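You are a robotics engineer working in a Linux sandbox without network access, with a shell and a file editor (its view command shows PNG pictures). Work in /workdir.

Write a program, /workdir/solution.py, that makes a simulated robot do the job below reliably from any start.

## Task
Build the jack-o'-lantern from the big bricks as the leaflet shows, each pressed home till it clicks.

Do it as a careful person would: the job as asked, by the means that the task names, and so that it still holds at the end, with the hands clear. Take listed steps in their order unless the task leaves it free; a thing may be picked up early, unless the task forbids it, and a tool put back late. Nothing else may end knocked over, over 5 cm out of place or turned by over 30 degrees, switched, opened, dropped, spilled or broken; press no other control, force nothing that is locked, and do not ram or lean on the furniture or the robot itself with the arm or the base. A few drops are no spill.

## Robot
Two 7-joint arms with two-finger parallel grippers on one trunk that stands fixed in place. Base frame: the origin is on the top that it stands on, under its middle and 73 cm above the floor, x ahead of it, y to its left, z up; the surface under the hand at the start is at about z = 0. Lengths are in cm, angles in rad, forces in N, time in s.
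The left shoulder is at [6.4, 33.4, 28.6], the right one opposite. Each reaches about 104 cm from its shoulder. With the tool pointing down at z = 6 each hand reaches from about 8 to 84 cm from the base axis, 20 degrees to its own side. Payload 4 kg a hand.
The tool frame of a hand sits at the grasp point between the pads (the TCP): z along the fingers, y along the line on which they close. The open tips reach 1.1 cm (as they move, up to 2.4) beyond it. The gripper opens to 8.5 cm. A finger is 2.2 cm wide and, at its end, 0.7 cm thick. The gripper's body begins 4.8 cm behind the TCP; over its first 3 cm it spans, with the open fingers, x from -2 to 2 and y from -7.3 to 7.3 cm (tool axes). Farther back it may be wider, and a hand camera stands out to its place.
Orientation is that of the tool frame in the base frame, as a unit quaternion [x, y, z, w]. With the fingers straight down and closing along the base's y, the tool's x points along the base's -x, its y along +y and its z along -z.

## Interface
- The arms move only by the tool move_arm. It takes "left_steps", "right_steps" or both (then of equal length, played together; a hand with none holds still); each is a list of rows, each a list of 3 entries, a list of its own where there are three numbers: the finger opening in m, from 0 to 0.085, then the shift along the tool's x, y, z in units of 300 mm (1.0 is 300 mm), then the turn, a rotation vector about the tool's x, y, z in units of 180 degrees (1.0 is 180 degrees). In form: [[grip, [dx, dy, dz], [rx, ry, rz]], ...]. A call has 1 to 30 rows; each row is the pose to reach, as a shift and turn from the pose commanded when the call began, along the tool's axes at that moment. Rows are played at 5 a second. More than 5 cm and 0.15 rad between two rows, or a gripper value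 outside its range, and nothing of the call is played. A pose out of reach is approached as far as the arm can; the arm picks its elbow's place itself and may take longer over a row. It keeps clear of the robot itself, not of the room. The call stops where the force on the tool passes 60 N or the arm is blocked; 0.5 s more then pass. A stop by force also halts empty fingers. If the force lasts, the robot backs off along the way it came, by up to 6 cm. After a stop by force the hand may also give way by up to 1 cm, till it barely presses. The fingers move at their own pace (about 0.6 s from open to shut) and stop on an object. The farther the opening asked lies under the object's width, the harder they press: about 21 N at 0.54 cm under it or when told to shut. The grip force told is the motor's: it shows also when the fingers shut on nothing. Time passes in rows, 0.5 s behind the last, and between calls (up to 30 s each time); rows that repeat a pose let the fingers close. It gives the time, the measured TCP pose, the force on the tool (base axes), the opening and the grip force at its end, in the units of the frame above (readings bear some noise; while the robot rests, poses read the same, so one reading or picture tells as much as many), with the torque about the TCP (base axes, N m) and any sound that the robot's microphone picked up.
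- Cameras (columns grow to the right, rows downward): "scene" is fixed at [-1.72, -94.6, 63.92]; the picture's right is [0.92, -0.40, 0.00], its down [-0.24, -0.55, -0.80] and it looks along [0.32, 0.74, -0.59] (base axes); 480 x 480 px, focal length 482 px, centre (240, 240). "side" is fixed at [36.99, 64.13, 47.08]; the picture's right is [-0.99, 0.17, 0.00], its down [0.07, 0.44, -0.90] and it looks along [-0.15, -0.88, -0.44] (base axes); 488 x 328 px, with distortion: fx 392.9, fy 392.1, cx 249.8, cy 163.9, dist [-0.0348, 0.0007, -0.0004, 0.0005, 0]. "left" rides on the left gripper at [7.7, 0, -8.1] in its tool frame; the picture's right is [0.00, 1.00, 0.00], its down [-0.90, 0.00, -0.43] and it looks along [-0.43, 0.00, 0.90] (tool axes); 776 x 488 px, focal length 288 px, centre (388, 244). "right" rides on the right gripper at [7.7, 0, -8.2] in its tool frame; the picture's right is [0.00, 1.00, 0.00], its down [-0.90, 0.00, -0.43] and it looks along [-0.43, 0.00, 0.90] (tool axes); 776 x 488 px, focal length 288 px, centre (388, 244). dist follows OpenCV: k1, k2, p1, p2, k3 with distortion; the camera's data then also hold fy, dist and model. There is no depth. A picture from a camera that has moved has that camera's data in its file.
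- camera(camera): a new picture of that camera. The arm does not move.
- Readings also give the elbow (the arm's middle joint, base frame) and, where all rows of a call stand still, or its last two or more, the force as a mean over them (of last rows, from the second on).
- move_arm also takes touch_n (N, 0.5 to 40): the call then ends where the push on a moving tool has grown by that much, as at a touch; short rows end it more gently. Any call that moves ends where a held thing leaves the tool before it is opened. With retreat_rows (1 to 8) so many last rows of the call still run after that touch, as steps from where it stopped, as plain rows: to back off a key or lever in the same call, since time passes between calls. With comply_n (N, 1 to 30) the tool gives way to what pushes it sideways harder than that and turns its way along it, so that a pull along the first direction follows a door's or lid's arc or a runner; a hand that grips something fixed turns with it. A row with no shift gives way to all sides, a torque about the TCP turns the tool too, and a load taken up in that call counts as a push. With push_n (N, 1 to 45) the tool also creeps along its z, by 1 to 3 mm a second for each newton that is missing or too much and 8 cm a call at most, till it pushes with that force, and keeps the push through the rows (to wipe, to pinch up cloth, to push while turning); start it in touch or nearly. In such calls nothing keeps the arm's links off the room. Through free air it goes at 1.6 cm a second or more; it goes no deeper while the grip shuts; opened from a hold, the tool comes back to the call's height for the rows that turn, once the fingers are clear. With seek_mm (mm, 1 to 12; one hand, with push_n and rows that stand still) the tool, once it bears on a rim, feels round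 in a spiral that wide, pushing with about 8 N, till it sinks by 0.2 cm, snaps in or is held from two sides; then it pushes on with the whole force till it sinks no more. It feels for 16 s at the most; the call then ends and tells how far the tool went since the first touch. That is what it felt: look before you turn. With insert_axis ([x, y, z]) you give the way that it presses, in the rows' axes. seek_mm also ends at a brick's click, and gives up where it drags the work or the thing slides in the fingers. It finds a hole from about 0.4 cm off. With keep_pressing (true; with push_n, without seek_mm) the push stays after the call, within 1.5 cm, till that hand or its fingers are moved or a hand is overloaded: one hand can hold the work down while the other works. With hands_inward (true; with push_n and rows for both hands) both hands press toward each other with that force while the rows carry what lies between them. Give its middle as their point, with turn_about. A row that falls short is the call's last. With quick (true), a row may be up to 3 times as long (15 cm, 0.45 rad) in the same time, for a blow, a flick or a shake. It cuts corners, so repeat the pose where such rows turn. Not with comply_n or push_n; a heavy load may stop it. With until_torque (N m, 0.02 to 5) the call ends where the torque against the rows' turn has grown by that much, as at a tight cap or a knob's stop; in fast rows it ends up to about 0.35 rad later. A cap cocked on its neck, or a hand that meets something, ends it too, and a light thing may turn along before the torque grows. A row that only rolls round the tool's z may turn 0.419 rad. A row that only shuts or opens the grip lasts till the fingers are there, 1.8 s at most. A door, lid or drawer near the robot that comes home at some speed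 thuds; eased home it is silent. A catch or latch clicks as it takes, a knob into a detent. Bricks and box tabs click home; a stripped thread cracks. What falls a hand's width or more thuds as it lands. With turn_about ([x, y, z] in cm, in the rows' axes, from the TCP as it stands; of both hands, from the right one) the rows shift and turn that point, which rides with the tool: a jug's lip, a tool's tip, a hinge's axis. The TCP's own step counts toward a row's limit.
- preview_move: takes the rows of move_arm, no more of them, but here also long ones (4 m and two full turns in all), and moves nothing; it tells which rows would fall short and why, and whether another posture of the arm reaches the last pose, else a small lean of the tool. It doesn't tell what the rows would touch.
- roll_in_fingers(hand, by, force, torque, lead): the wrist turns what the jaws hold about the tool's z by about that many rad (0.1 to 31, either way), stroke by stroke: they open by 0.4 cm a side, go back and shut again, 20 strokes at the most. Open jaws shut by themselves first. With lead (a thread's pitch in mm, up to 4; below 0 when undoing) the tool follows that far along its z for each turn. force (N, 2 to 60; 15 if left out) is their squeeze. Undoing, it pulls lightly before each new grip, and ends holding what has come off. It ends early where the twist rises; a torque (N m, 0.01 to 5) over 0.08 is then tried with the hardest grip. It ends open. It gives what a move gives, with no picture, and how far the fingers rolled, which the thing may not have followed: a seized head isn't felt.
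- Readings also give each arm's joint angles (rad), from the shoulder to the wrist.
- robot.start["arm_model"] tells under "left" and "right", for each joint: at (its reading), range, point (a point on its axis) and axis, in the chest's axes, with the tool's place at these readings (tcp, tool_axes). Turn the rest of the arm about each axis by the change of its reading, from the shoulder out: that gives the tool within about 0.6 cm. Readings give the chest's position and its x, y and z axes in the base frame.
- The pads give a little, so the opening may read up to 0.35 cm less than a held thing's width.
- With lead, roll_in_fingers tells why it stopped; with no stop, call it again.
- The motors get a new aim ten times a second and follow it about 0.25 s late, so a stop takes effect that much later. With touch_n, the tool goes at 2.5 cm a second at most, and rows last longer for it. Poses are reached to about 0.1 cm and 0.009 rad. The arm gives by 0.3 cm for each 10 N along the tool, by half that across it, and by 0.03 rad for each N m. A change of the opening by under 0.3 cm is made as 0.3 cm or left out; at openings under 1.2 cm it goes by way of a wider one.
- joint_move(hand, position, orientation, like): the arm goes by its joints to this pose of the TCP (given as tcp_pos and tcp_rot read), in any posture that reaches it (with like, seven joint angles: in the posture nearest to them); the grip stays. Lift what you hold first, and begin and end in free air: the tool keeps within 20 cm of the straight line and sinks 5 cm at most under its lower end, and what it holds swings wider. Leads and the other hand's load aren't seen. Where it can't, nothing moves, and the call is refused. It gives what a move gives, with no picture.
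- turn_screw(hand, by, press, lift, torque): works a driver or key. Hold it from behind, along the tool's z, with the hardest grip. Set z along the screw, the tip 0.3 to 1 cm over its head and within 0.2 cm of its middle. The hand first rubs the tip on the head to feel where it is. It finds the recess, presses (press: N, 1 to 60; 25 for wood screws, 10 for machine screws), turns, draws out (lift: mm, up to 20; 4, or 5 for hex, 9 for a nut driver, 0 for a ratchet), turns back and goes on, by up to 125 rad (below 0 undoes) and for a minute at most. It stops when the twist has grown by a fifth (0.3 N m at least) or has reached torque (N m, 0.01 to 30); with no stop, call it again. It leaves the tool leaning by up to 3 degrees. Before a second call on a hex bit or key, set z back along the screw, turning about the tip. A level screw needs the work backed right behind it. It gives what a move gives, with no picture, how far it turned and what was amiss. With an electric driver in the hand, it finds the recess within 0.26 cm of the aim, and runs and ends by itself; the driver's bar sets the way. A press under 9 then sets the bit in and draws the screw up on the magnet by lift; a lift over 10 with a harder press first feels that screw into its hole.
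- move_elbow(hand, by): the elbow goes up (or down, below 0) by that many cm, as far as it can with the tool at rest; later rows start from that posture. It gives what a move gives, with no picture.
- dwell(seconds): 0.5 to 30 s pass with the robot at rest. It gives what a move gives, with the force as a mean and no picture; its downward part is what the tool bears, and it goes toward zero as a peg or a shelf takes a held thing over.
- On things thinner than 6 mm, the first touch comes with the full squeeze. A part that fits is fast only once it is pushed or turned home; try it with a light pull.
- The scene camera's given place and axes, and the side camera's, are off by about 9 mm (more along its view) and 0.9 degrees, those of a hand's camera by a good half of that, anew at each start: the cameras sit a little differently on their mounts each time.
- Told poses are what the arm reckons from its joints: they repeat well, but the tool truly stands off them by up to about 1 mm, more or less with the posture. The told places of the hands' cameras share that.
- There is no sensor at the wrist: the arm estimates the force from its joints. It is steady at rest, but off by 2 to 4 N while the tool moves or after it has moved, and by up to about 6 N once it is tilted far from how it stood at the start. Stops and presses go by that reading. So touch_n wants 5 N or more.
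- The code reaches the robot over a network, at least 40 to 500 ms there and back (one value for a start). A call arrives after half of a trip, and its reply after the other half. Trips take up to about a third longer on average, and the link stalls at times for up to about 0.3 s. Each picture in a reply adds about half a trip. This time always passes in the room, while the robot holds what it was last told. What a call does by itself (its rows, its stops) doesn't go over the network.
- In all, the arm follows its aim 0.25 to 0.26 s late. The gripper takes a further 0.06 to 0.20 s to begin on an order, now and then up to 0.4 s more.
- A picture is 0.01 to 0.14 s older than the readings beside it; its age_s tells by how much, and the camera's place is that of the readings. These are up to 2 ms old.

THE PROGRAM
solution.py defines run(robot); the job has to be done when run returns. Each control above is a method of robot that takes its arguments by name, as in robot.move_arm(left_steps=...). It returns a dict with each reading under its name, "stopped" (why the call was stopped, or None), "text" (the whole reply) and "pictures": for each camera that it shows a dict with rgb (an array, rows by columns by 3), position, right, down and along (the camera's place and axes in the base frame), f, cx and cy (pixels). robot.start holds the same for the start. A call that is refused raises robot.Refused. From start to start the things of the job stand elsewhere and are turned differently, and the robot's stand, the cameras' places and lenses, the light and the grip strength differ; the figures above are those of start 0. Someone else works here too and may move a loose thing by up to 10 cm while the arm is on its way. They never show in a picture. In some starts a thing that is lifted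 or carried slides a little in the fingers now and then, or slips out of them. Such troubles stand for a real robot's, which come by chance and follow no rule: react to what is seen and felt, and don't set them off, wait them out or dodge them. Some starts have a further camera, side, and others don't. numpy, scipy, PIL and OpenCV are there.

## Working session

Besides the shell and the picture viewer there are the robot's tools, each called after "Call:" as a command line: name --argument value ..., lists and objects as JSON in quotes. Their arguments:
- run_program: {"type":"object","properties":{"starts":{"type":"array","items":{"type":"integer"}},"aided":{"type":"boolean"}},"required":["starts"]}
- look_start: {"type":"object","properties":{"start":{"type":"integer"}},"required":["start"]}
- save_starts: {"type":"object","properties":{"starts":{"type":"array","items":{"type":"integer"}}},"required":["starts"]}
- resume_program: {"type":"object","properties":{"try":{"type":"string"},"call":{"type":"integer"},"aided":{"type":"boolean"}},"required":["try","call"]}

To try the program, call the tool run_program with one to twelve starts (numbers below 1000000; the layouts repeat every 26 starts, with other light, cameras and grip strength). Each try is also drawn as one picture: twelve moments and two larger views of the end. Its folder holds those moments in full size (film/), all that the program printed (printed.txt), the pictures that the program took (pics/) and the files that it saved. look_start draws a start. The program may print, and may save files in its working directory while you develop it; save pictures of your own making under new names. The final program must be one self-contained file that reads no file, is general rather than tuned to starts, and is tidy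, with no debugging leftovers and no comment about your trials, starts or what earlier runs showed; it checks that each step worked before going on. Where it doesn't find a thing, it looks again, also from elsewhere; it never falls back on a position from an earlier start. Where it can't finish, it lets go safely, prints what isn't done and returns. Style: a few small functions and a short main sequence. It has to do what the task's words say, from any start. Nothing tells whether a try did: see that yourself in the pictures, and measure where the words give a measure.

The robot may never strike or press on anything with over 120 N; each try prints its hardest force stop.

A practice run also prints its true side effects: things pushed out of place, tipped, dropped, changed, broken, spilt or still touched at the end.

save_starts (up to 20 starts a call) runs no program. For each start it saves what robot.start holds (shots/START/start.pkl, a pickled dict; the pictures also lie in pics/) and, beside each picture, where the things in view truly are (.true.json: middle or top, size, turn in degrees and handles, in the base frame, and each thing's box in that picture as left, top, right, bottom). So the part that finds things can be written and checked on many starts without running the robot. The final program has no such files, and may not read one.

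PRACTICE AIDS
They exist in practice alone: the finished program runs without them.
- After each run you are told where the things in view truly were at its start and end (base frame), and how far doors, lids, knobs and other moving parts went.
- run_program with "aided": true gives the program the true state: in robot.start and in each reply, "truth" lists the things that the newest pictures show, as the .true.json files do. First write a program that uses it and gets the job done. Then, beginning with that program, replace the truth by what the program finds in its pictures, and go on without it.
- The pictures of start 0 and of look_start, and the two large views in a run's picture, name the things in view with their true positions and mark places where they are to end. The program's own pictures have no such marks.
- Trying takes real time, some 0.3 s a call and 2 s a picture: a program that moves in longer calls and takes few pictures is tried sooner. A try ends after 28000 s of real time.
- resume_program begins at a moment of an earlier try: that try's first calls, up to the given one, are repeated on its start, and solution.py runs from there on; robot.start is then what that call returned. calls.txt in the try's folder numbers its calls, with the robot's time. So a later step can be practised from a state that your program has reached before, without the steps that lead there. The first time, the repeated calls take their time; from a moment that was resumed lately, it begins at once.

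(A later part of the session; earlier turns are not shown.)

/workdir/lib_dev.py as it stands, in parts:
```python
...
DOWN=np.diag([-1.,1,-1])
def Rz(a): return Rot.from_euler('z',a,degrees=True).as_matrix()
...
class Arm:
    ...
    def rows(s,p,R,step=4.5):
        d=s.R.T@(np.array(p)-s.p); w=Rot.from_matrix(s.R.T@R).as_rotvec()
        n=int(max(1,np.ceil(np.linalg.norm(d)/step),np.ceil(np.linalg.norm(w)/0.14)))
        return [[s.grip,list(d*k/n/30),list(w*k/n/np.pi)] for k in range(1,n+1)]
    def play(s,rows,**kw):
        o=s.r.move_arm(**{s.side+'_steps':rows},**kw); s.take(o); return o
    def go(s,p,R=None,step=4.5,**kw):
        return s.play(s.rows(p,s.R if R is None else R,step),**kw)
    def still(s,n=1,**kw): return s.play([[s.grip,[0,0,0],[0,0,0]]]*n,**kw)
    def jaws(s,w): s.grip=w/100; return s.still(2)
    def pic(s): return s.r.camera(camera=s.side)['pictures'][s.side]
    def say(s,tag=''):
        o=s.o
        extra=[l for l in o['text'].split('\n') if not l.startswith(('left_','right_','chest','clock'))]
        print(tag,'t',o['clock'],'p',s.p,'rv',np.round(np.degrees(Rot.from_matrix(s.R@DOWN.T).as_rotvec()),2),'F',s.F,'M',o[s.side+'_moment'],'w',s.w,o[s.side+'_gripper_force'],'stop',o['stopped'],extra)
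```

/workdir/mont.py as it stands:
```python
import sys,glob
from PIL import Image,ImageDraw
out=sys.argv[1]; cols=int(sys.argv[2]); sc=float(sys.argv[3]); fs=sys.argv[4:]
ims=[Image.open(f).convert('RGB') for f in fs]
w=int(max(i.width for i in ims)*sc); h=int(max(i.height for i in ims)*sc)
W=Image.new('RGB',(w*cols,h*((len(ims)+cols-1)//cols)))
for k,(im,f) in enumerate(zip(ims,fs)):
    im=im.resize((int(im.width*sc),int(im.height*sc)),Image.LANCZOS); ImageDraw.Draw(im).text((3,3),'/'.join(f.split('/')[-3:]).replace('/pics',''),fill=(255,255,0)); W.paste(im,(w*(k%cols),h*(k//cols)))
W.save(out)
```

View /workdir/tmp/a.png

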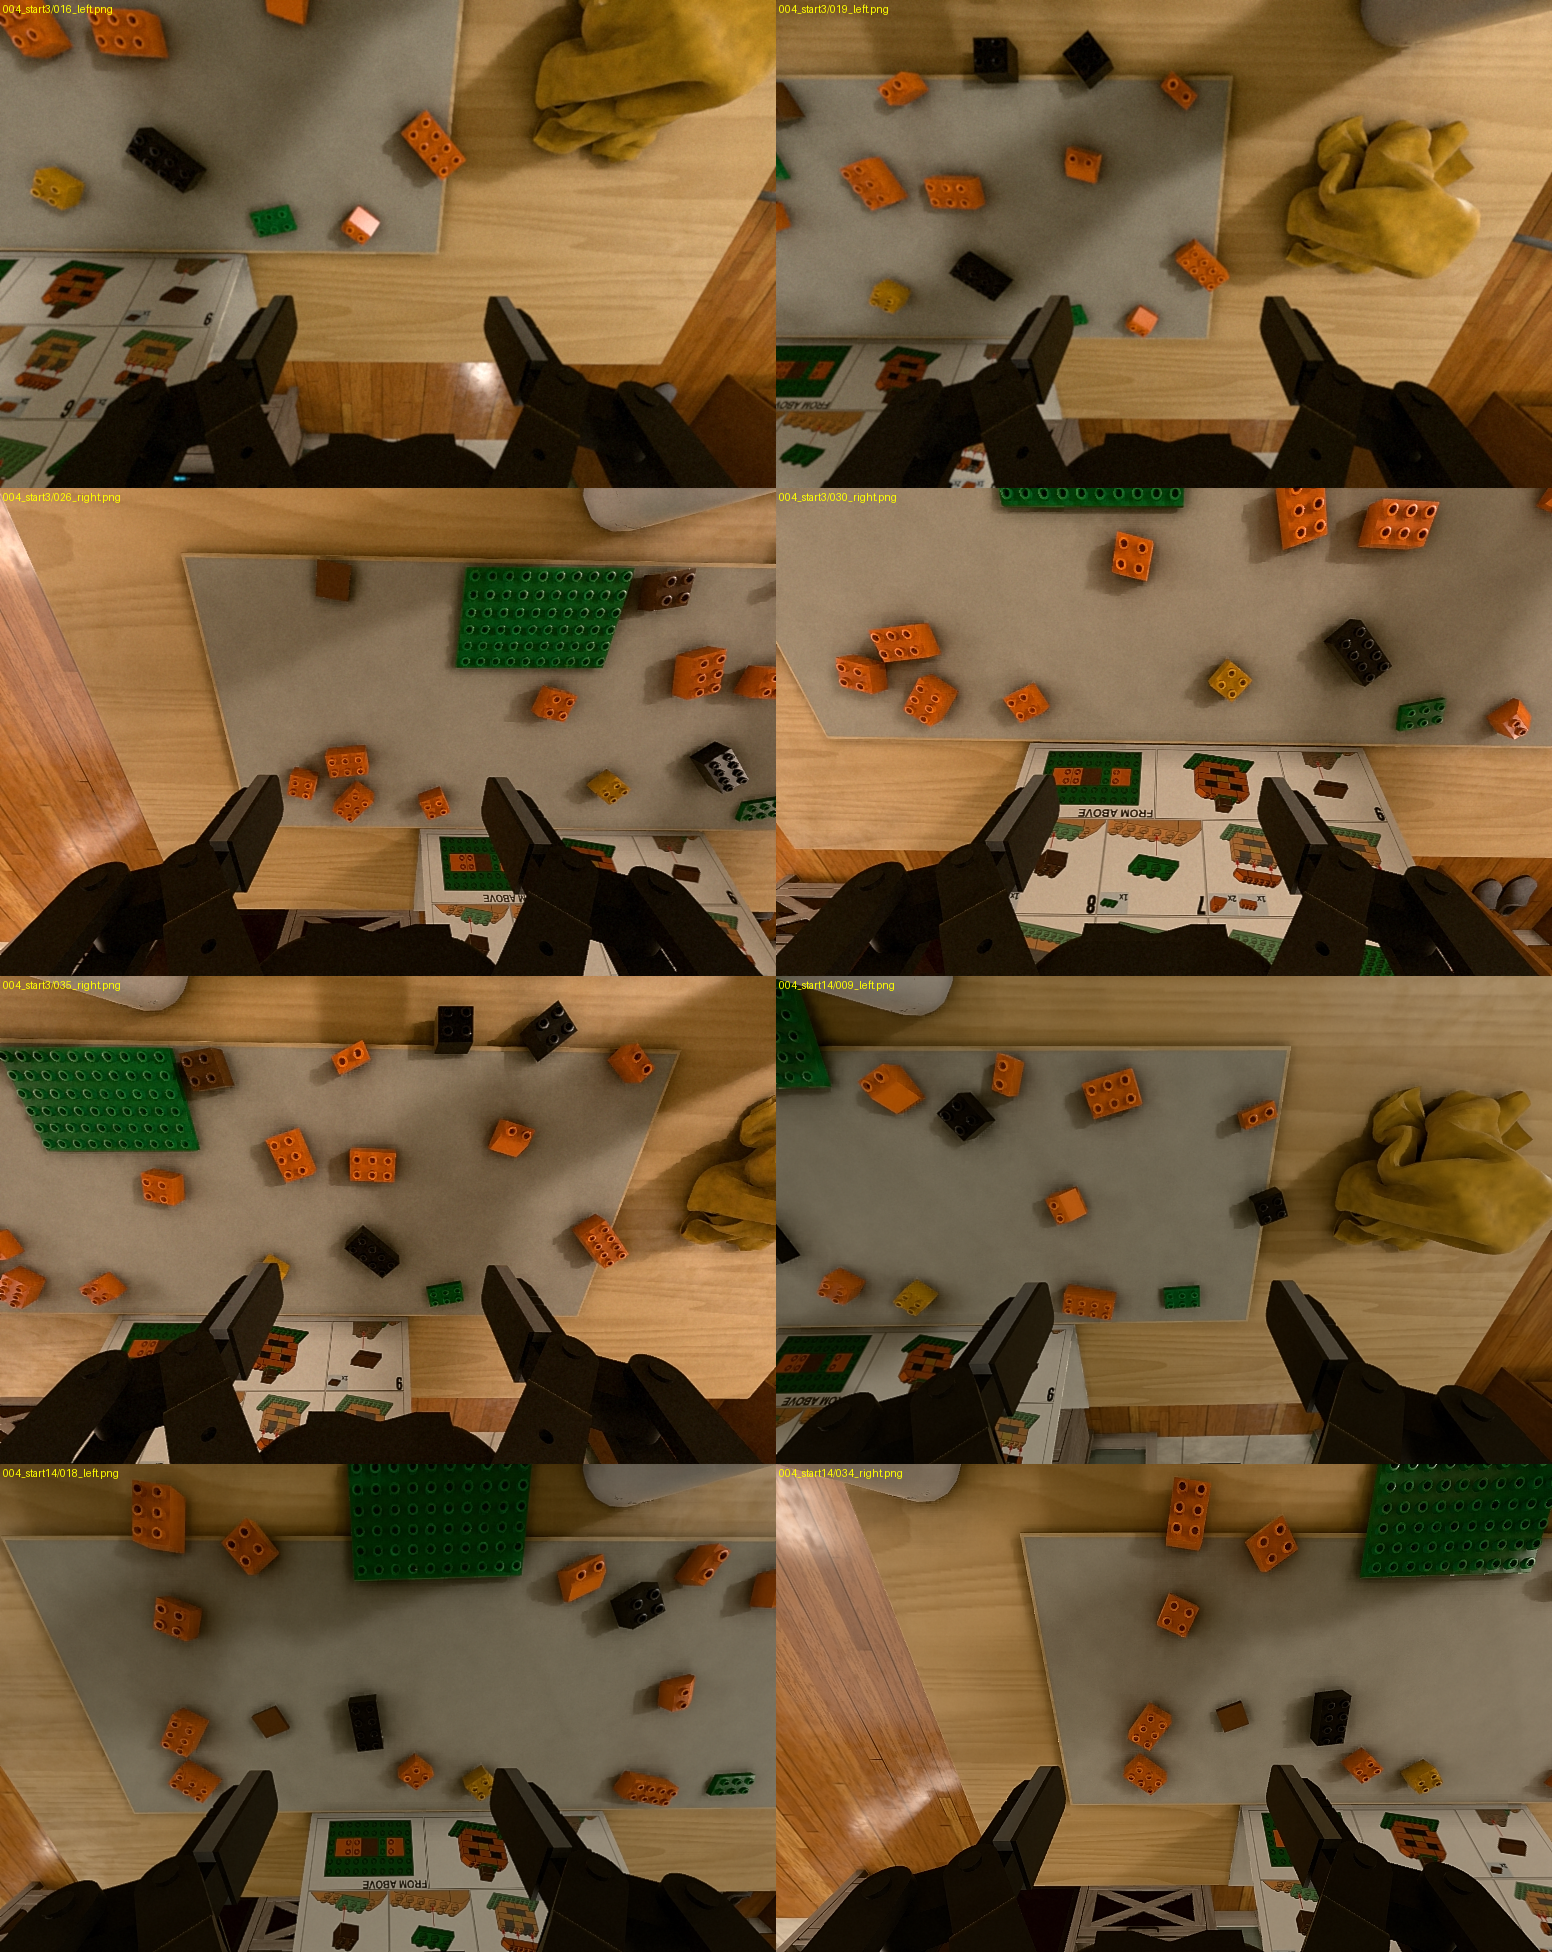

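```bash
cd /workdir; python3 mont.py tmp/a.png 4 1 $(for s in 12 13 14 15 16 17 18 19 20 21 22 23 24 25; do echo shots/$s/pics/000_scene.png; done) shots/14/pics/000_side.png shots/13/pics/000_side.png
```

```text
(no output)
```

View /workdir/tmp/a.png

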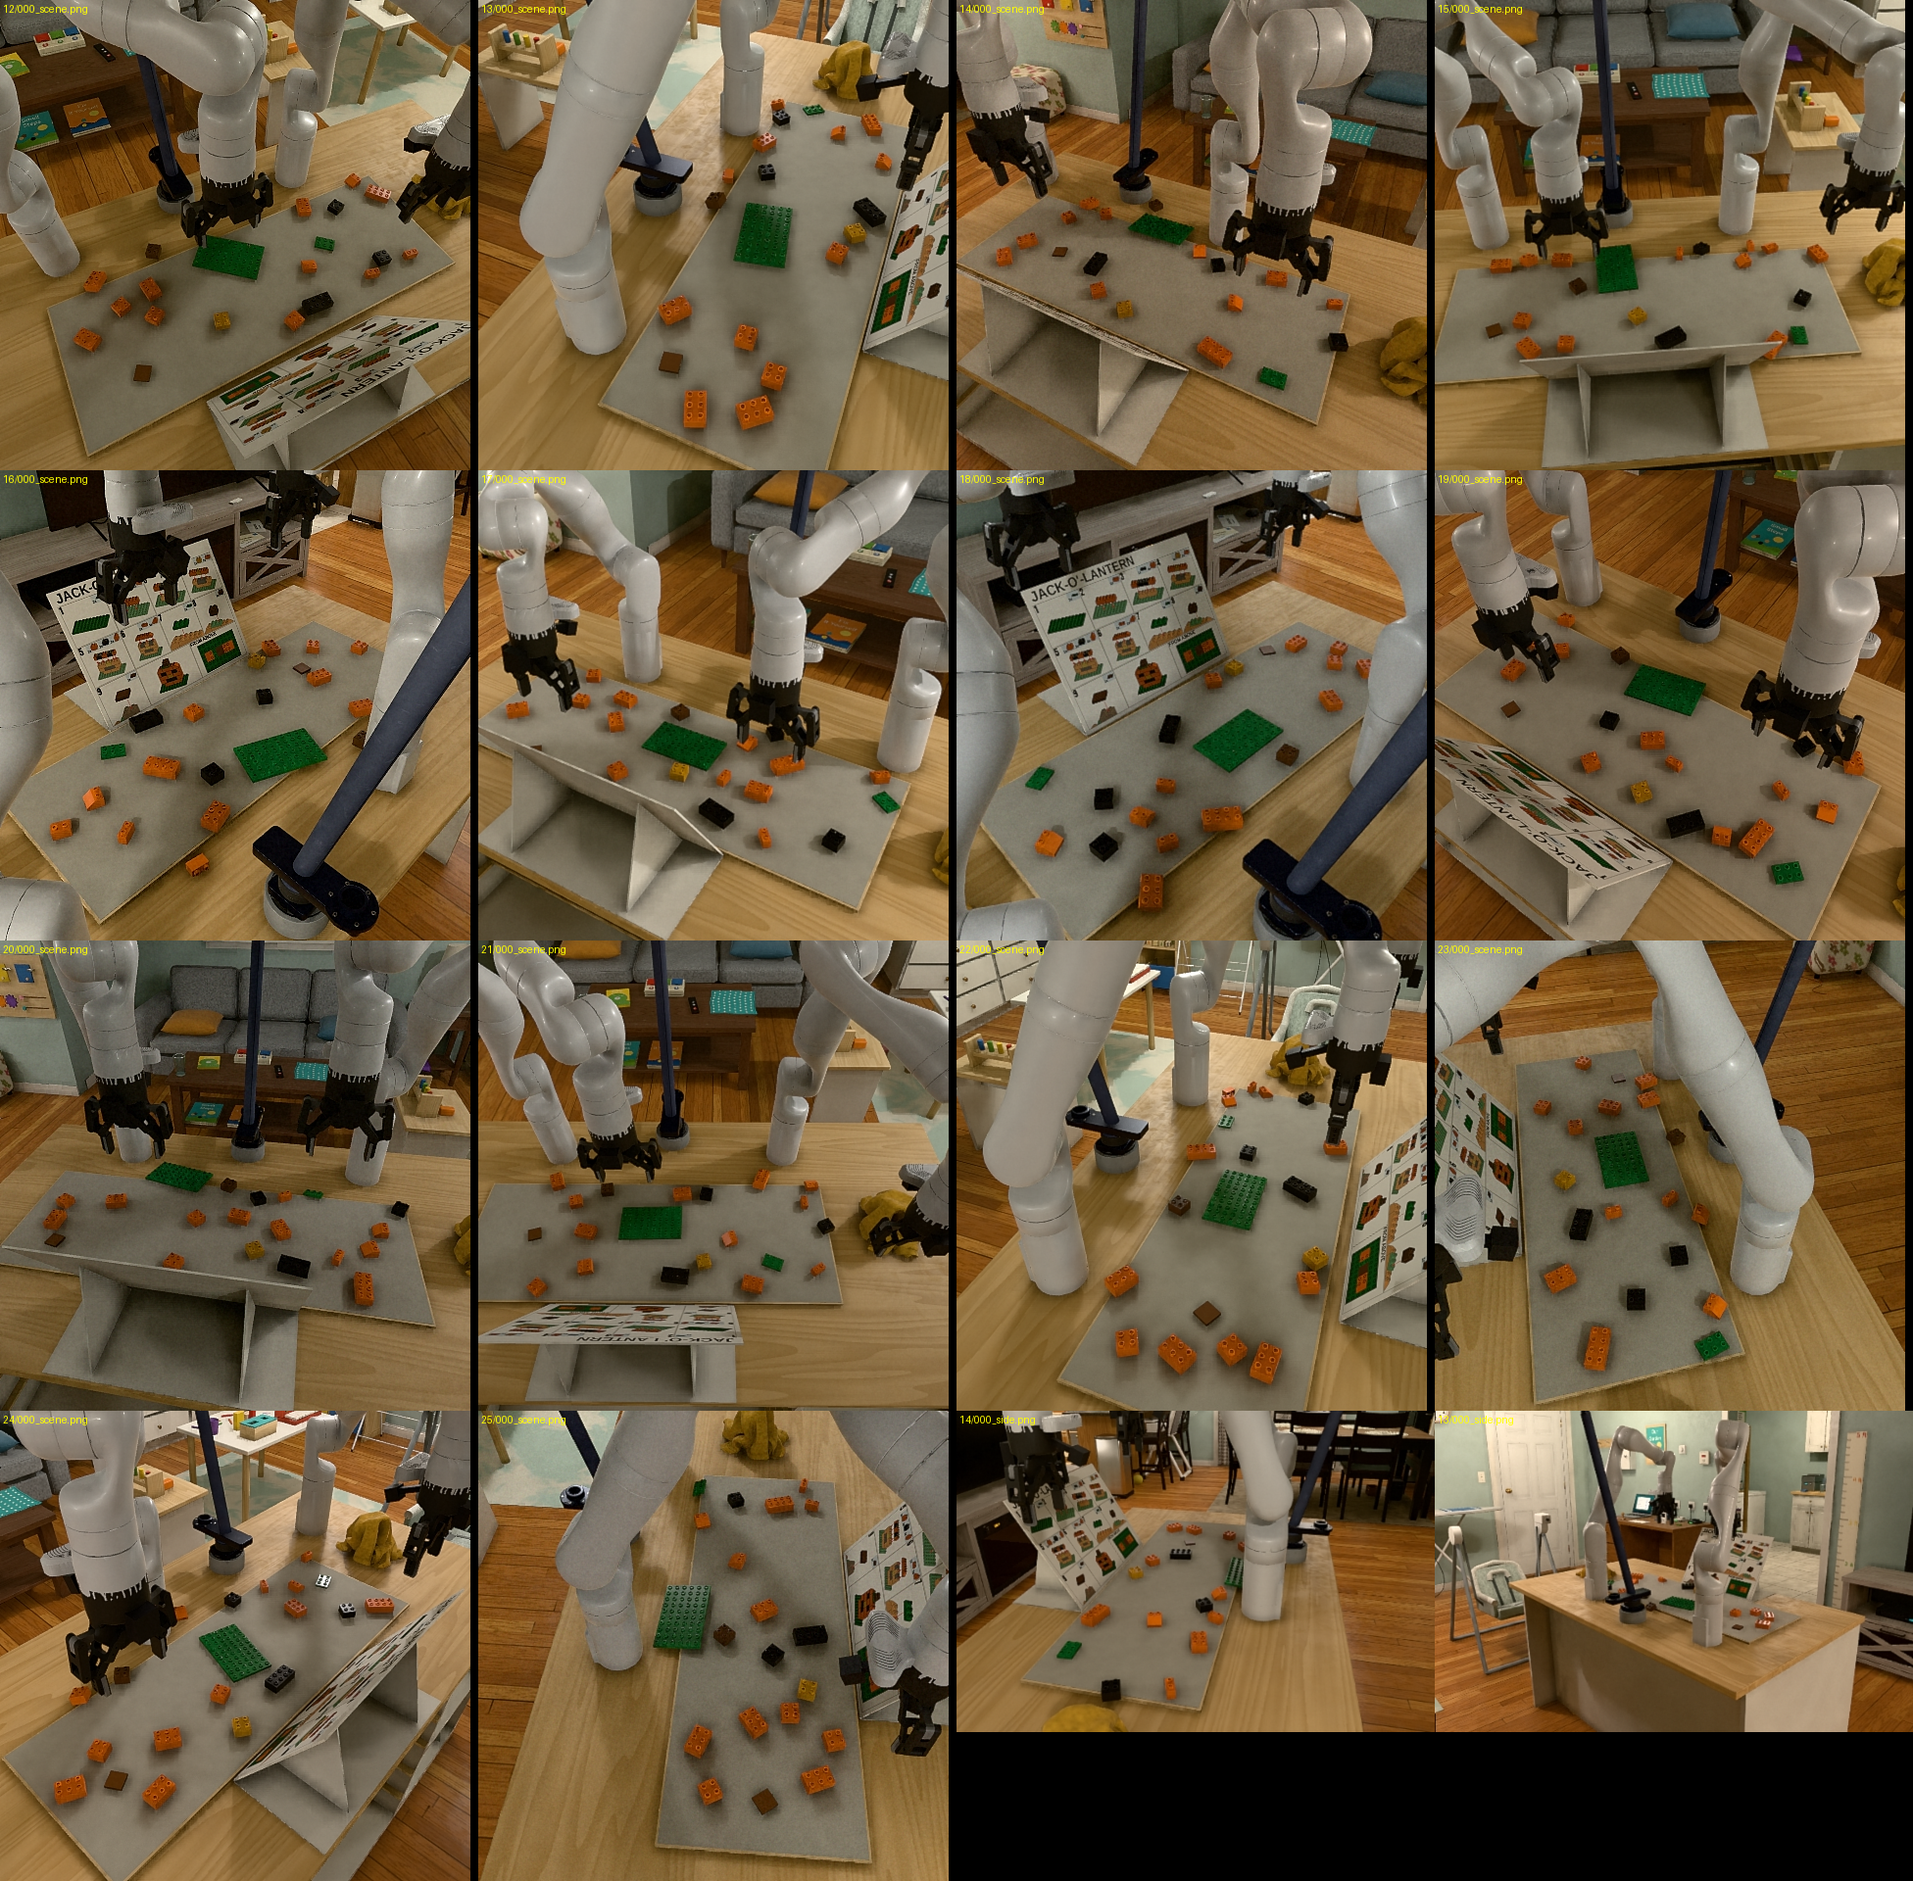

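```bash
cd /workdir; cat > exp.py <<'E'
def fine(a,p,R,n=3):
    for i in range(n):
        a.go(p,R)
        if np.linalg.norm(a.p-p)<0.03: break
def run(robot):
    L=Arm(robot,'left'); R=Arm(robot,'right')
    a=L
    a.go([38,-12,8],DOWN)
    for w in (4.6,3.0,0):
        a.jaws(w); a.go([39.5,-13,4.0],DOWN); a.say('pre')
        a.go([39.5,-13,2],DOWN,step=0.2,touch_n=6); a.say(f'touch {w}')
        a.go([39.5,-13,8],DOWN)
    a.jaws(4.6)
    Rg=Rz(133-180)@DOWN
    a.go([21.1,-16.5,9],Rg); a.pic()
    a.go([21.1,-16.5,3.7],Rg); a.say('at brick'); a.pic()
    a.jaws(2.0); a.say('grip'); a.pic()
    Rp=Rz(-89)@DOWN
    a.go([21.1,-16.5,9],Rg)
    ax=Rz(-89)@[1,0,0]
    P=np.array([31,-23.6,0])+ax*2.4
    a.go(P+[0,0,9],Rp); a.pic()
    for i in range(3):
        a.go(P+[0,0,5.2],Rp); a.say('above')
    a.pic()
    a.still(3,push_n=25,seek_mm=3); a.say('seek'); a.pic()
    robot.camera(camera='scene')
    a.jaws(4.6); a.say('open')
    a.go(a.p+[0,0,6]); a.pic()
E
cat lib_dev.py exp.py > solution.py
```

```text
(no output)
```

Call:
run_program --starts '[0]'

```text
start 0: the program ran to its end; ended at 49 s after 33 calls; force stops 0; side effects: none; picture: runs/005_start0/film.png
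truly, at the start (base frame, cm): green base plate middle [31.0, -23.6, 1.4], turned -89.0 degrees; orange two-by-three brick middle [41.5, -49.2, 2.1], turned -165.0 degrees; orange two-by-three brick middle [20.0, -48.6, 2.1], turned 137.0 degrees; orange two-by-two brick middle [19.7, -54.7, 2.1], turned 11.0 degrees; black two-by-four brick middle [45.1, -3.3, 2.1], turned -41.0 degrees; orange two-by-two brick middle [44.9, -37.0, 2.1], turned -45.0 degrees; orange two-by-three brick middle [21.1, -16.5, 2.1], turned 133.0 degrees; yellow two-by-two brick middle [46.7, -30.7, 2.1], turned -16.0 degrees; orange two-by-three brick middle [27.0, -50.7, 2.1], turned 167.0 degrees; orange one-by-two brick middle [30.3, 5.8, 2.1], turned 6.0 degrees; black two-by-two brick middle [32.9, -6.4, 2.1], turned 58.0 degrees; orange two-by-two brick middle [47.6, -51.3, 2.1], turned 120.0 degrees; black two-by-two brick middle [23.6, -1.3, 2.1], turned 69.0 degrees; orange one-by-two brick middle [18.2, -1.6, 2.1], turned 46.0 degrees; orange two-by-two sloped brick middle [20.7, -8.8, 2.1], turned 180.0 degrees; orange two-by-four brick middle [46.3, 13.2, 2.1], turned 81.0 degrees
truly, at the end (base frame, cm): green base plate middle [31.2, -23.8, 1.4], turned -88.0 degrees; orange two-by-three brick middle [41.5, -49.2, 2.1], turned -165.0 degrees; orange two-by-three brick middle [20.0, -48.6, 2.1], turned 137.0 degrees; orange two-by-two brick middle [19.7, -54.7, 2.1], turned 11.0 degrees; black two-by-four brick middle [45.1, -3.3, 2.1], turned -41.0 degrees; orange two-by-two brick middle [44.9, -37.0, 2.1], turned -45.0 degrees; orange two-by-three brick middle [31.3, -26.2, 2.7], turned 92.0 degrees; yellow two-by-two brick middle [46.7, -30.7, 2.1], turned -16.0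 degrees; orange two-by-three brick middle [27.0, -50.7, 2.1], turned 167.0 degrees; orange one-by-two brick middle [30.3, 5.8, 2.1], turned 6.0 degrees; black two-by-two brick middle [32.9, -6.4, 2.1], turned 58.0 degrees; orange two-by-two brick middle [47.6, -51.3, 2.1], turned 120.0 degrees; black two-by-two brick middle [23.6, -1.3, 2.1], turned 69.0 degrees; orange one-by-two brick middle [18.2, -1.6, 2.1], turned 46.0 degrees; orange two-by-two sloped brick middle [20.7, -8.8, 2.1], turned 180.0 degrees; orange two-by-four brick middle [46.3, 13.2, 2.1], turned 81.0 degrees
he tool changed by as much as was asked; the commanded pose now lies on the row's line, as far along as the tool got"]
pre t 16.0 p [ 39.57 -13.08   4.05] rv [-0.11 -0.11  0.  ] F [ 2.7 -0.2  1.3] M [0.0, 0.32, 0.03] w 0.0 15.5 stop None ["left joints allow a turn about the tool's z of: [1.571, -5.934]"]
touch 0 t 18.1 p [ 39.46 -12.96   3.31] rv [-0.11  0.    0.  ] F [ 0.7 -0.1  0.2] M [-0.03, 0.15, 0.13] w 0.0 10.2 stop stopped in row 7 (left hand): the force on the tool changed by as much as was asked; the commanded pose now lies on the row's line, as far along as the tool got ["left joints allow a turn about the tool's z of: [1.571, -5.934]", "stopped in row 7 (left hand): the force on the tool changed by as much as was asked; the commanded pose now lies on the row's line, as far along as the tool got"]
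at brick t 24.3 p [ 21.14 -16.59   3.67] rv [  0.     0.24 -47.13] F [ 1.6 -0.6 -0.3] M [0.01, 0.32, 0.12] w 4.65 0.0 stop None ["left joints allow a turn about the tool's z of: [1.222, -5.061]"]
grip t 26.2 p [ 21.13 -16.55   3.71] rv [  0.     0.24 -47.13] F [ 2.1 -0.8  0.1] M [0.03, 0.38, 0.11] w 3.15 21.0 stop None ["left joints allow a turn about the tool's z of: [1.222, -5.061]"]
above t 31.7 p [ 30.92 -25.92   5.17] rv [ -0.25   0.13 -89.11] F [ 1.7 -0.1 -0.7] M [-0.09, 0.08, 0.14] w 3.15 20.4 stop None ["left joints allow a turn about the tool's z of: [0.0, -6.283]"]
above t 32.6 p [ 31.02 -26.     5.21] rv [ -0.13  -0.51 -89.19] F [ 1.1  0.4 -0.5] M [-0.15, -0.08, 0.13] w 3.15 20.7 stop None ["left joints allow a turn about the tool's z of: [0.0, -6.283]"]
above t 33.5 p [ 31.05 -25.99   5.22] rv [  0.25   0.25 -88.54] F [ 0.8 -0.6  0.3] M [-0.05, -0.07, 0.17] w 3.15 20.6 stop None ["left joints allow a turn about the tool's z of: [0.0, -6.283]"]
seek t 45.5 p [ 31.27 -26.32   4.31] rv [  0.13   0.13 -88.38] F [ 2.6 -0.9  1. ] M [0.26, 0.23, 0.09] w 3.15 20.7 stop stopped in row 3 (left hand): it sank and bears again, or is held from two sides; the commanded pose is now the measured one ["left joints allow a turn about the tool's z of: [0.0, -6.283]", 'the left tool went since the first touch: [0.18, -0.25, -0.46]', 'heard: click', 'stopped in row 3 (left hand): it sank and bears again, or is held from two sides; the commanded pose is now the measured one']
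open t 47.8 p [ 31.26 -26.32   4.3 ] rv [  0.13   0.13 -88.38] F [ 2.4 -1.1  0.1] M [0.24, 0.17, 0.06] w 4.56 0.1 stop None ["left joints allow a turn about the tool's z of: [0.0, -6.283]"]
```

```bash
cd /workdir; cut -c1-130 runs/005_start0/printed.txt | head -6; ls runs/005_start0/pics | grep png | tr '\n' ' '; python3 mont.py tmp/a.png 2 1 $(ls runs/005_start0/pics/0*_left.png | tail -n +2) $(ls runs/005_start0/pics/0*_scene.png | tail -1)
```

```text
pre t 4.5 p [ 39.56 -13.03   3.98] rv [0. 0. 0.] F [3.2 1.7 0.2] M [-0.3, 0.44, 0.05] w 4.65 0.1 stop None ["left joints allow a t
touch 4.6 t 6.6 p [ 39.5  -12.98   3.06] rv [-0.11  0.    0.  ] F [ 0.6 -0.3  0.4] M [-0.02, 0.1, 0.06] w 4.65 0.7 stop stopped in
pre t 10.3 p [ 39.53 -13.01   4.06] rv [ 0.11 -0.11  0.  ] F [ 0.9 -1.1  0.6] M [0.22, 0.02, 0.04] w 3.03 0.0 stop None ["left joi
touch 3.0 t 12.4 p [ 39.49 -12.98   3.27] rv [-0.11  0.    0.  ] F [ 2.2 -1.7  1.4] M [0.29, 0.12, 0.07] w 3.03 0.1 stop stopped i
pre t 16.0 p [ 39.57 -13.08   4.05] rv [-0.11 -0.11  0.  ] F [ 2.7 -0.2  1.3] M [0.0, 0.32, 0.03] w 0.0 15.5 stop None ["left join
touch 0 t 18.1 p [ 39.46 -12.96   3.31] rv [-0.11  0.    0.  ] F [ 0.7 -0.1  0.2] M [-0.03, 0.15, 0.13] w 0.0 10.2 stop stopped in
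000_left.png 000_right.png 000_scene.png 000_side.png 019_left.png 022_left.png 024_left.png 028_left.png 032_left.png 035_left.png 036_scene.png 039_left.png 
```

View /workdir/tmp/a.png

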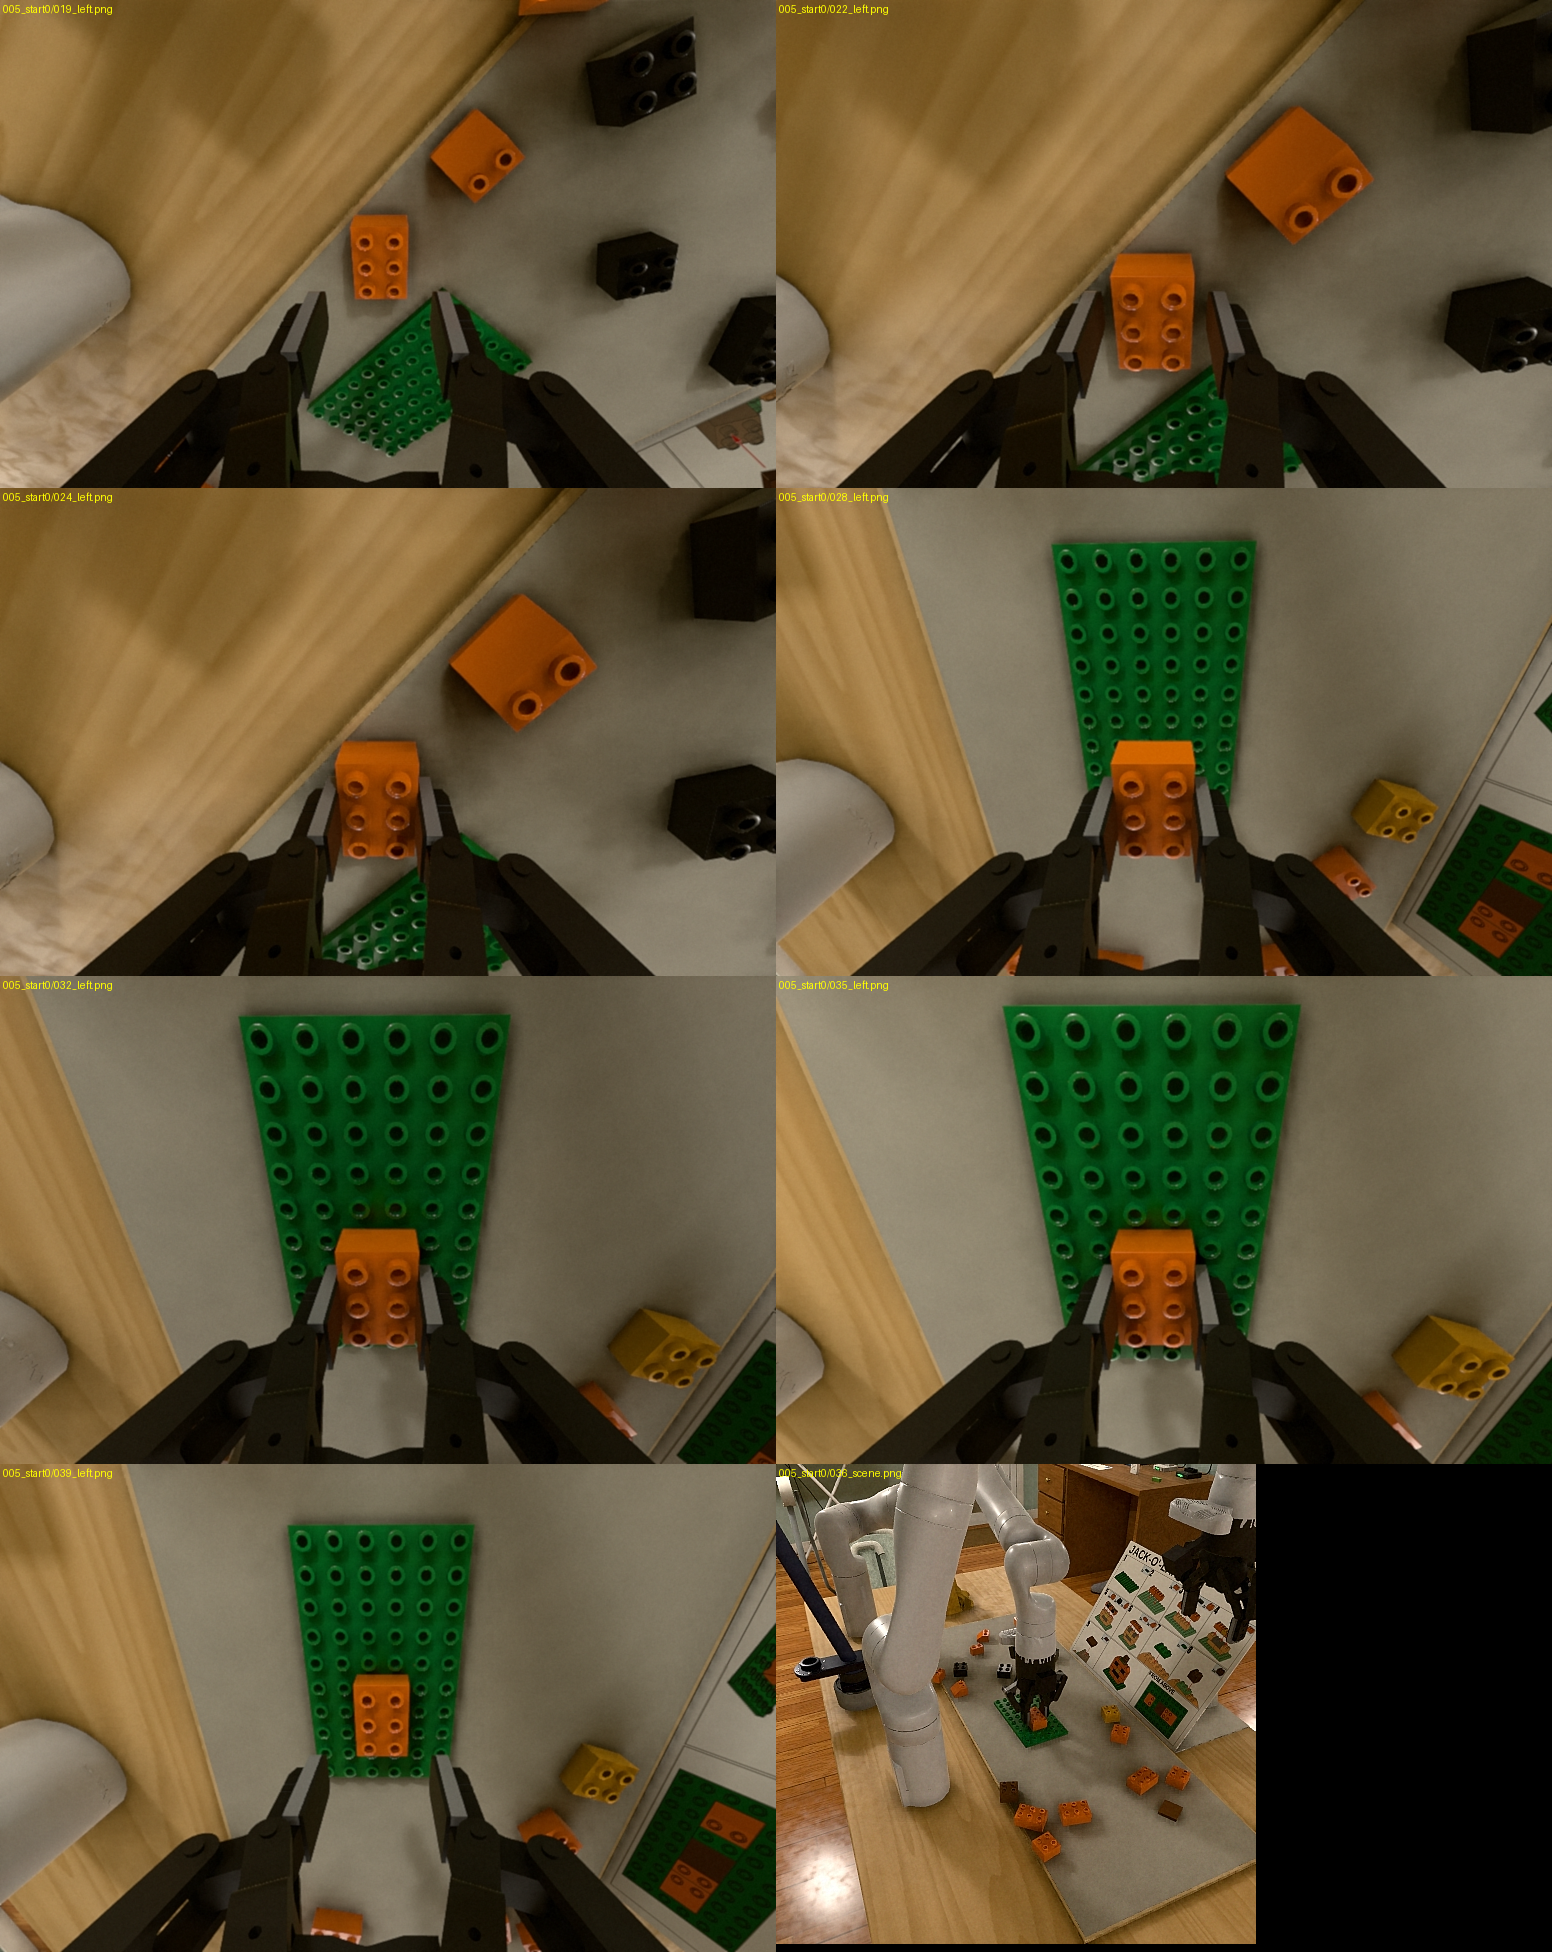

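```bash
cd /workdir
cat > exp.py <<'E'
import time
def run(robot):
    L=Arm(robot,'left'); R=Arm(robot,'right')
    a=L
    print(robot.joint_move(hand='right',position=[20,-70,33],orientation=list(Rot.from_matrix(Rz(120)@DOWN).as_quat()),like=[0,0.3,0,1.5,0,1.3,0])['text'])
    P=np.array([35,-10,12.]); Q=Rz(-90)@DOWN
    a.go(P,Q); a.say('0')
    rng=np.random.default_rng(0)
    ref=None
    def cam():
        c=robot.camera(camera='left')['pictures']['left']
        return np.array([c['right'],c['down'],c['along']]).T
    for k in range(16):
        d=np.zeros(3) if k<3 else rng.normal(size=3)*(0.05 if k<8 else 0.3 if k<12 else 2)
        a.play([[0.085,list(Q.T@d/30),[0,0,0]]]*(1 if k%2 else 3)); P=P+d
        print(k,np.round(d,2),'err',np.round(a.p-P,2),np.round(np.degrees(Rot.from_matrix(a.R@Q.T).as_rotvec()),2),a.F)
    for tgt,Rt in (([17.5,-41,3.6],Rz(-90)@DOWN),([16.5,-33.9,3.6],Rz(-90)@DOWN),([16.5,-33.9,3.6],Rz(0)@DOWN),([14,30,3.6],DOWN),([8,5,3],Rz(180)@DOWN)):
        d=a.R.T@(np.array(tgt)-a.p); w=Rot.from_matrix(a.R.T@Rt).as_rotvec()
        o=robot.preview_move(left_steps=[[0.045,list(d/30),list(w/np.pi)]])
        print(o)
    # drag the plate
    a.go([31,-23.6,8],Rz(0)@DOWN); a.jaws(5.7)
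    a.go([31,-23.6,4.6],Rz(1)@DOWN)
    a.go([31,-23.6,3.0],step=0.2,touch_n=5); a.say('touch'); a.pic()
    a.play(a.rows(a.p+[3,9,0],Rz(35)@DOWN,step=0.7),push_n=6); a.say('drag'); a.pic()
    a.go(a.p+[0,0,8]); a.pic()
E
cat lib_dev.py exp.py > solution.py
```

```text
(no output)
```

Call:
run_program --starts '[0]'

```text
start 0: the program ran to its end; ended at 46 s after 32 calls; force stops 0; side effects: none; picture: runs/006_start0/film.png
truly, at the start (base frame, cm): green base plate middle [31.0, -23.6, 1.4], turned -89.0 degrees; orange two-by-three brick middle [41.5, -49.2, 2.1], turned -165.0 degrees; orange two-by-three brick middle [20.0, -48.6, 2.1], turned 137.0 degrees; orange two-by-two brick middle [19.7, -54.7, 2.1], turned 11.0 degrees; black two-by-four brick middle [45.1, -3.3, 2.1], turned -41.0 degrees; orange two-by-two brick middle [44.9, -37.0, 2.1], turned -45.0 degrees; orange two-by-three brick middle [21.1, -16.5, 2.1], turned 133.0 degrees; yellow two-by-two brick middle [46.7, -30.7, 2.1], turned -16.0 degrees; orange two-by-three brick middle [27.0, -50.7, 2.1], turned 167.0 degrees; orange one-by-two brick middle [30.3, 5.8, 2.1], turned 6.0 degrees; black two-by-two brick middle [32.9, -6.4, 2.1], turned 58.0 degrees; orange two-by-two brick middle [47.6, -51.3, 2.1], turned 120.0 degrees; black two-by-two brick middle [23.6, -1.3, 2.1], turned 69.0 degrees; orange one-by-two brick middle [18.2, -1.6, 2.1], turned 46.0 degrees; orange two-by-two sloped brick middle [20.7, -8.8, 2.1], turned 180.0 degrees; orange two-by-four brick middle [46.3, 13.2, 2.1], turned 81.0 degrees
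truly, at the end (base frame, cm): green base plate middle [33.9, -14.8, 1.4], turned -55.0 degrees; orange two-by-three brick middle [41.5, -49.2, 2.1], turned -165.0 degrees; orange two-by-three brick middle [20.0, -48.6, 2.1], turned 137.0 degrees; orange two-by-two brick middle [19.7, -54.7, 2.1], turned 11.0 degrees; black two-by-four brick middle [45.1, -3.3, 2.1], turned -41.0 degrees; orange two-by-two brick middle [44.9, -37.0, 2.1], turned -45.0 degrees; orange two-by-three brick middle [21.1, -16.5, 2.1], turned 133.0 degrees; yellow two-by-two brick middle [46.7, -30.7, 2.1], turned -16.0 degrees; orange two-by-three brick middle [27.0, -50.7, 2.1], turned 167.0 degrees; orange one-by-two brick middle [30.3, 5.8, 2.1], turned 6.0 degrees; black two-by-two brick middle [32.2, -4.0, 2.1], turned 47.0 degrees; orange two-by-two brick middle [47.6, -51.3, 2.1], turned 120.0 degrees; black two-by-two brick middle [23.6, -1.3, 2.1], turned 69.0 degrees; orange one-by-two brick middle [18.2, -1.6, 2.1], turned 46.0 degrees; orange two-by-two sloped brick middle [20.7, -8.8, 2.1], turned 180.0 degrees; orange two-by-four brick middle [46.3, 13.2, 2.1], turned 81.0 degrees
posture reaches the last pose from here; it does with the tool turned by [-0.262, 0.0, 0.0] rad about the base axes)', 'pictures': {}}
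{'stopped': None, 'text': "left hand would fall short: row 1 (row 1: the arm would meet the robot's body; short by 4.7 cm and 0.0 rad; no clear posture reaches the last pose from here)", 'left hand would fall short': "row 1 (row 1: the arm would meet the robot's body; short by 4.7 cm and 0.0 rad; no clear posture reaches the last pose from here)", 'pictures': {}}
{'stopped': None, 'text': "left hand would fall short: row 1 (row 1: the arm would meet the robot's body; short by 5.7 cm and 0.297 rad; no clear posture reaches the last pose from here)", 'left hand would fall short': "row 1 (row 1: the arm would meet the robot's body; short by 5.7 cm and 0.297 rad; no clear posture reaches the last pose from here)", 'pictures': {}}
{'stopped': None, 'text': 'left hand would fall short: row 1 (row 1: joint 4 at its end (1 is at the shoulder); short by 15.3 cm and 0.524 rad; no clear posture reaches the last pose from here; it does with the tool turned by [0.367, 0.367, 0.0] rad about the base axes)', 'left hand would fall short': 'row 1 (row 1: joint 4 at its end (1 is at the shoulder); short by 15.3 cm and 0.524 rad; no clear posture reaches the last pose from here; it does with the tool turned by [0.367, 0.367, 0.0] rad about the base axes)', 'pictures': {}}
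{'stopped': None, 'text': 'left hand would fall short: row 1 (row 1: joint 6, 7 at its end (1 is at the shoulder); short by 6.3 cm and 0.332 rad; another posture of the arm reaches the last pose)', 'left hand would fall short': 'row 1 (row 1: joint 6, 7 at its end (1 is at the shoulder); short by 6.3 cm and 0.332 rad; another posture of the arm reaches the last pose)', 'pictures': {}}
touch t 39.6 p [ 31.05 -23.63   3.78] rv [-0.34 -0.11  0.69] F [ 2.  -0.1  1.4] M [0.03, 0.09, -0.05] w 5.73 0.1 stop stopped in row 6 (left hand): the force on the tool changed by as much as was asked; the commanded pose now lies on the row's line, as far along as the tool got ["left joints allow a turn about the tool's z of: [1.571, -5.585]", "stopped in row 6 (left hand): the force on the tool changed by as much as was asked; the commanded pose now lies on the row's line, as far along as the tool got"]
drag t 43.5 p [ 34.22 -14.74   3.74] rv [-0.12  0.   35.02] F [-0.3  0.   6.6] M [-0.13, -0.02, -0.03] w 5.76 0.6 stop None ["left joints allow a turn about the tool's z of: [2.269, -5.236]"]
```

```bash
cd /workdir; cut -c1-700 $(ls -d runs/* | tail -1)/printed.txt | grep -v '^left_\|^chest'
```

```text
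clock: 9.0
right_tcp_pos: [20.0, -69.98, 32.99]
right_tcp_rot: [0.865, -0.501, 0.001, -0.002]
right_ft_force: [0.1, 1.8, -0.5]
right_moment: [-0.14, 0.0, 0.03]
right_gripper_width: 8.52
right_gripper_force: 0.1
right_joint angles: [-0.688, 0.229, 0.675, 1.567, -0.148, 1.398, 0.326]
right_elbow: [13.2, -39.78, 69.52]
0 t 12.1 p [ 35.1  -10.    12.05] rv [ -0.     0.25 -90.  ] F [ 1.5 -0.3 -1. ] M [0.03, 0.23, -0.02] w 8.52 0.0 stop None ["left joints allow a turn about the tool's z of: [0.175, -6.283]"]
0 [0. 0. 0.] err [ 0.01  0.04 -0.06] [ 0.16  0.16 -0.  ] [2.4 0.1 0.7]
1 [0. 0. 0.] err [ 0.01  0.04 -0.07] [ 0.16  0.16 -0.  ] [2.5 0.1 0.7]
2 [0. 0. 0.] err [ 0.01  0.04 -0.07] [ 0.16  0.16 -0.  ] [2.5 0.1 0.7]
3 [ 0.01 -0.01  0.03] err [ 0.    0.05 -0.1 ] [ 0.16  0.16 -0.  ] [2.5 0.1 0.6]
4 [ 0.01 -0.03  0.02] err [0.01 0.06 0.03] [ 0.16  0.16 -0.  ] [ 2.3 -0.2  0.7]
5 [ 0.07  0.05 -0.04] err [ 0.   -0.03  0.03] [ 0.16  0.16 -0.  ] [ 1.  -0.4  1.6]
6 [-0.06 -0.03  0.  ] err [0.07 0.01 0.03] [ 0.16  0.16 -0.  ] [ 0.9 -0.4  1.5]
7 [-0.12 -0.01 -0.06] err [-0.01  0.03 -0.02] [ 0.32  0.16 -0.  ] [ 0.6 -2.  -0.7]
8 [-0.22 -0.16 -0.09] err [ 0.04  0.01 -0.04] [ 0.32  0.16 -0.  ] [ 2.1  0.6 -0.9]
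9 [ 0.12  0.31 -0.04] err [ 0.05  0.03 -0.01] [ 0.16  0.16 -0.  ] [ 1.2  1.3 -0.1]
10 [ 0.41 -0.2   0.11] err [-0.    0.04 -0.06] [ 0.16  0.16 -0.  ] [ 1.5 -0.7 -0.2]
11 [ 0.27  0.03 -0.22] err [0.01 0.   0.05] [ 0.16  0.16 -0.  ] [ 1.1 -1.2 -0.3]
12 [-1.84 -0.92  0.44] err [-0.02  0.04  0.01] [ 0.16  0.16 -0.  ] [2.1 0.4 0.8]
13 [-2.02 -0.42 -0.32] err [ 0.02  0.03 -0.01] [ 0.24 -0.08 -0.  ] [1.6 0.7 0.3]
14 [1.08 0.43 0.71] err [ 0.06  0.03 -0.04] [ 0.24  0.08 -0.  ] [ 2.5  0.  -0.7]
15 [-1.31 -0.26  1.57] err [-0.03 -0.01 -0.01] [ 0.16  0.   -0.  ] [ 1.2 -0.6 -0.3]
{'stopped': None, 'text': 'left hand would fall short: row 1 (row 1: joint 7 at its end (1 is at the shoulder); short by 4.4 cm and 0.0 rad; no clear posture reaches the last pose from here; it does with the tool turned by [-0.262, 0.0, 0.0] rad about the base axes)', 'left hand would fall short': 'row 1 (row 1: joint 7 at its end (1 is at the shoulder); short by 4.4 cm and 0.0 rad; no clear posture reaches the last pose from here; it does with the tool turned by [-0.262, 0.0, 0.0] rad about the base axes)', 'pictures': {}}
{'stopped': None, 'text': "left hand would fall short: row 1 (row 1: the arm would meet the robot's body; short by 4.7 cm and 0.0 rad; no clear posture reaches the last pose from here)", 'left hand would fall short': "row 1 (row 1: the arm would meet the robot's body; short by 4.7 cm and 0.0 rad; no clear posture reaches the last pose from here)", 'pictures': {}}
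{'stopped': None, 'text': "left hand would fall short: row 1 (row 1: the arm would meet the robot's body; short by 5.7 cm and 0.297 rad; no clear posture reaches the last pose from here)", 'left hand would fall short': "row 1 (row 1: the arm would meet the robot's body; short by 5.7 cm and 0.297 rad; no clear posture reaches the last pose from here)", 'pictures': {}}
{'stopped': None, 'text': 'left hand would fall short: row 1 (row 1: joint 4 at its end (1 is at the shoulder); short by 15.3 cm and 0.524 rad; no clear posture reaches the last pose from here; it does with the tool turned by [0.367, 0.367, 0.0] rad about the base axes)', 'left hand would fall short': 'row 1 (row 1: joint 4 at its end (1 is at the shoulder); short by 15.3 cm and 0.524 rad; no clear posture reaches the last pose from here; it does with the tool turned by [0.367, 0.367, 0.0] rad about the base axes)', 'pictures': {}}
{'stopped': None, 'text': 'left hand would fall short: row 1 (row 1: joint 6, 7 at its end (1 is at the shoulder); short by 6.3 cm and 0.332 rad; another posture of the arm reaches the last pose)', 'left hand would fall short': 'row 1 (row 1: joint 6, 7 at its end (1 is at the shoulder); short by 6.3 cm and 0.332 rad; another posture of the arm reaches the last pose)', 'pictures': {}}
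touch t 39.6 p [ 31.05 -23.63   3.78] rv [-0.34 -0.11  0.69] F [ 2.  -0.1  1.4] M [0.03, 0.09, -0.05] w 5.73 0.1 stop stopped in row 6 (left hand): the force on the tool changed by as much as was asked; the commanded pose now lies on the row's line, as far along as the tool got ["left joints allow a turn about the tool's z of: [1.571, -5.585]", "stopped in row 6 (left hand): the force on the tool changed by as much as was asked; the commanded pose now lies on the row's line, as far along as the tool got"]
drag t 43.5 p [ 34.22 -14.74   3.74] rv [-0.12  0.   35.02] F [-0.3  0.   6.6] M [-0.13, -0.02, -0.03] w 5.76 0.6 stop None ["left joints allow a turn about the tool's z of: [2.269, -5.236]"]
```

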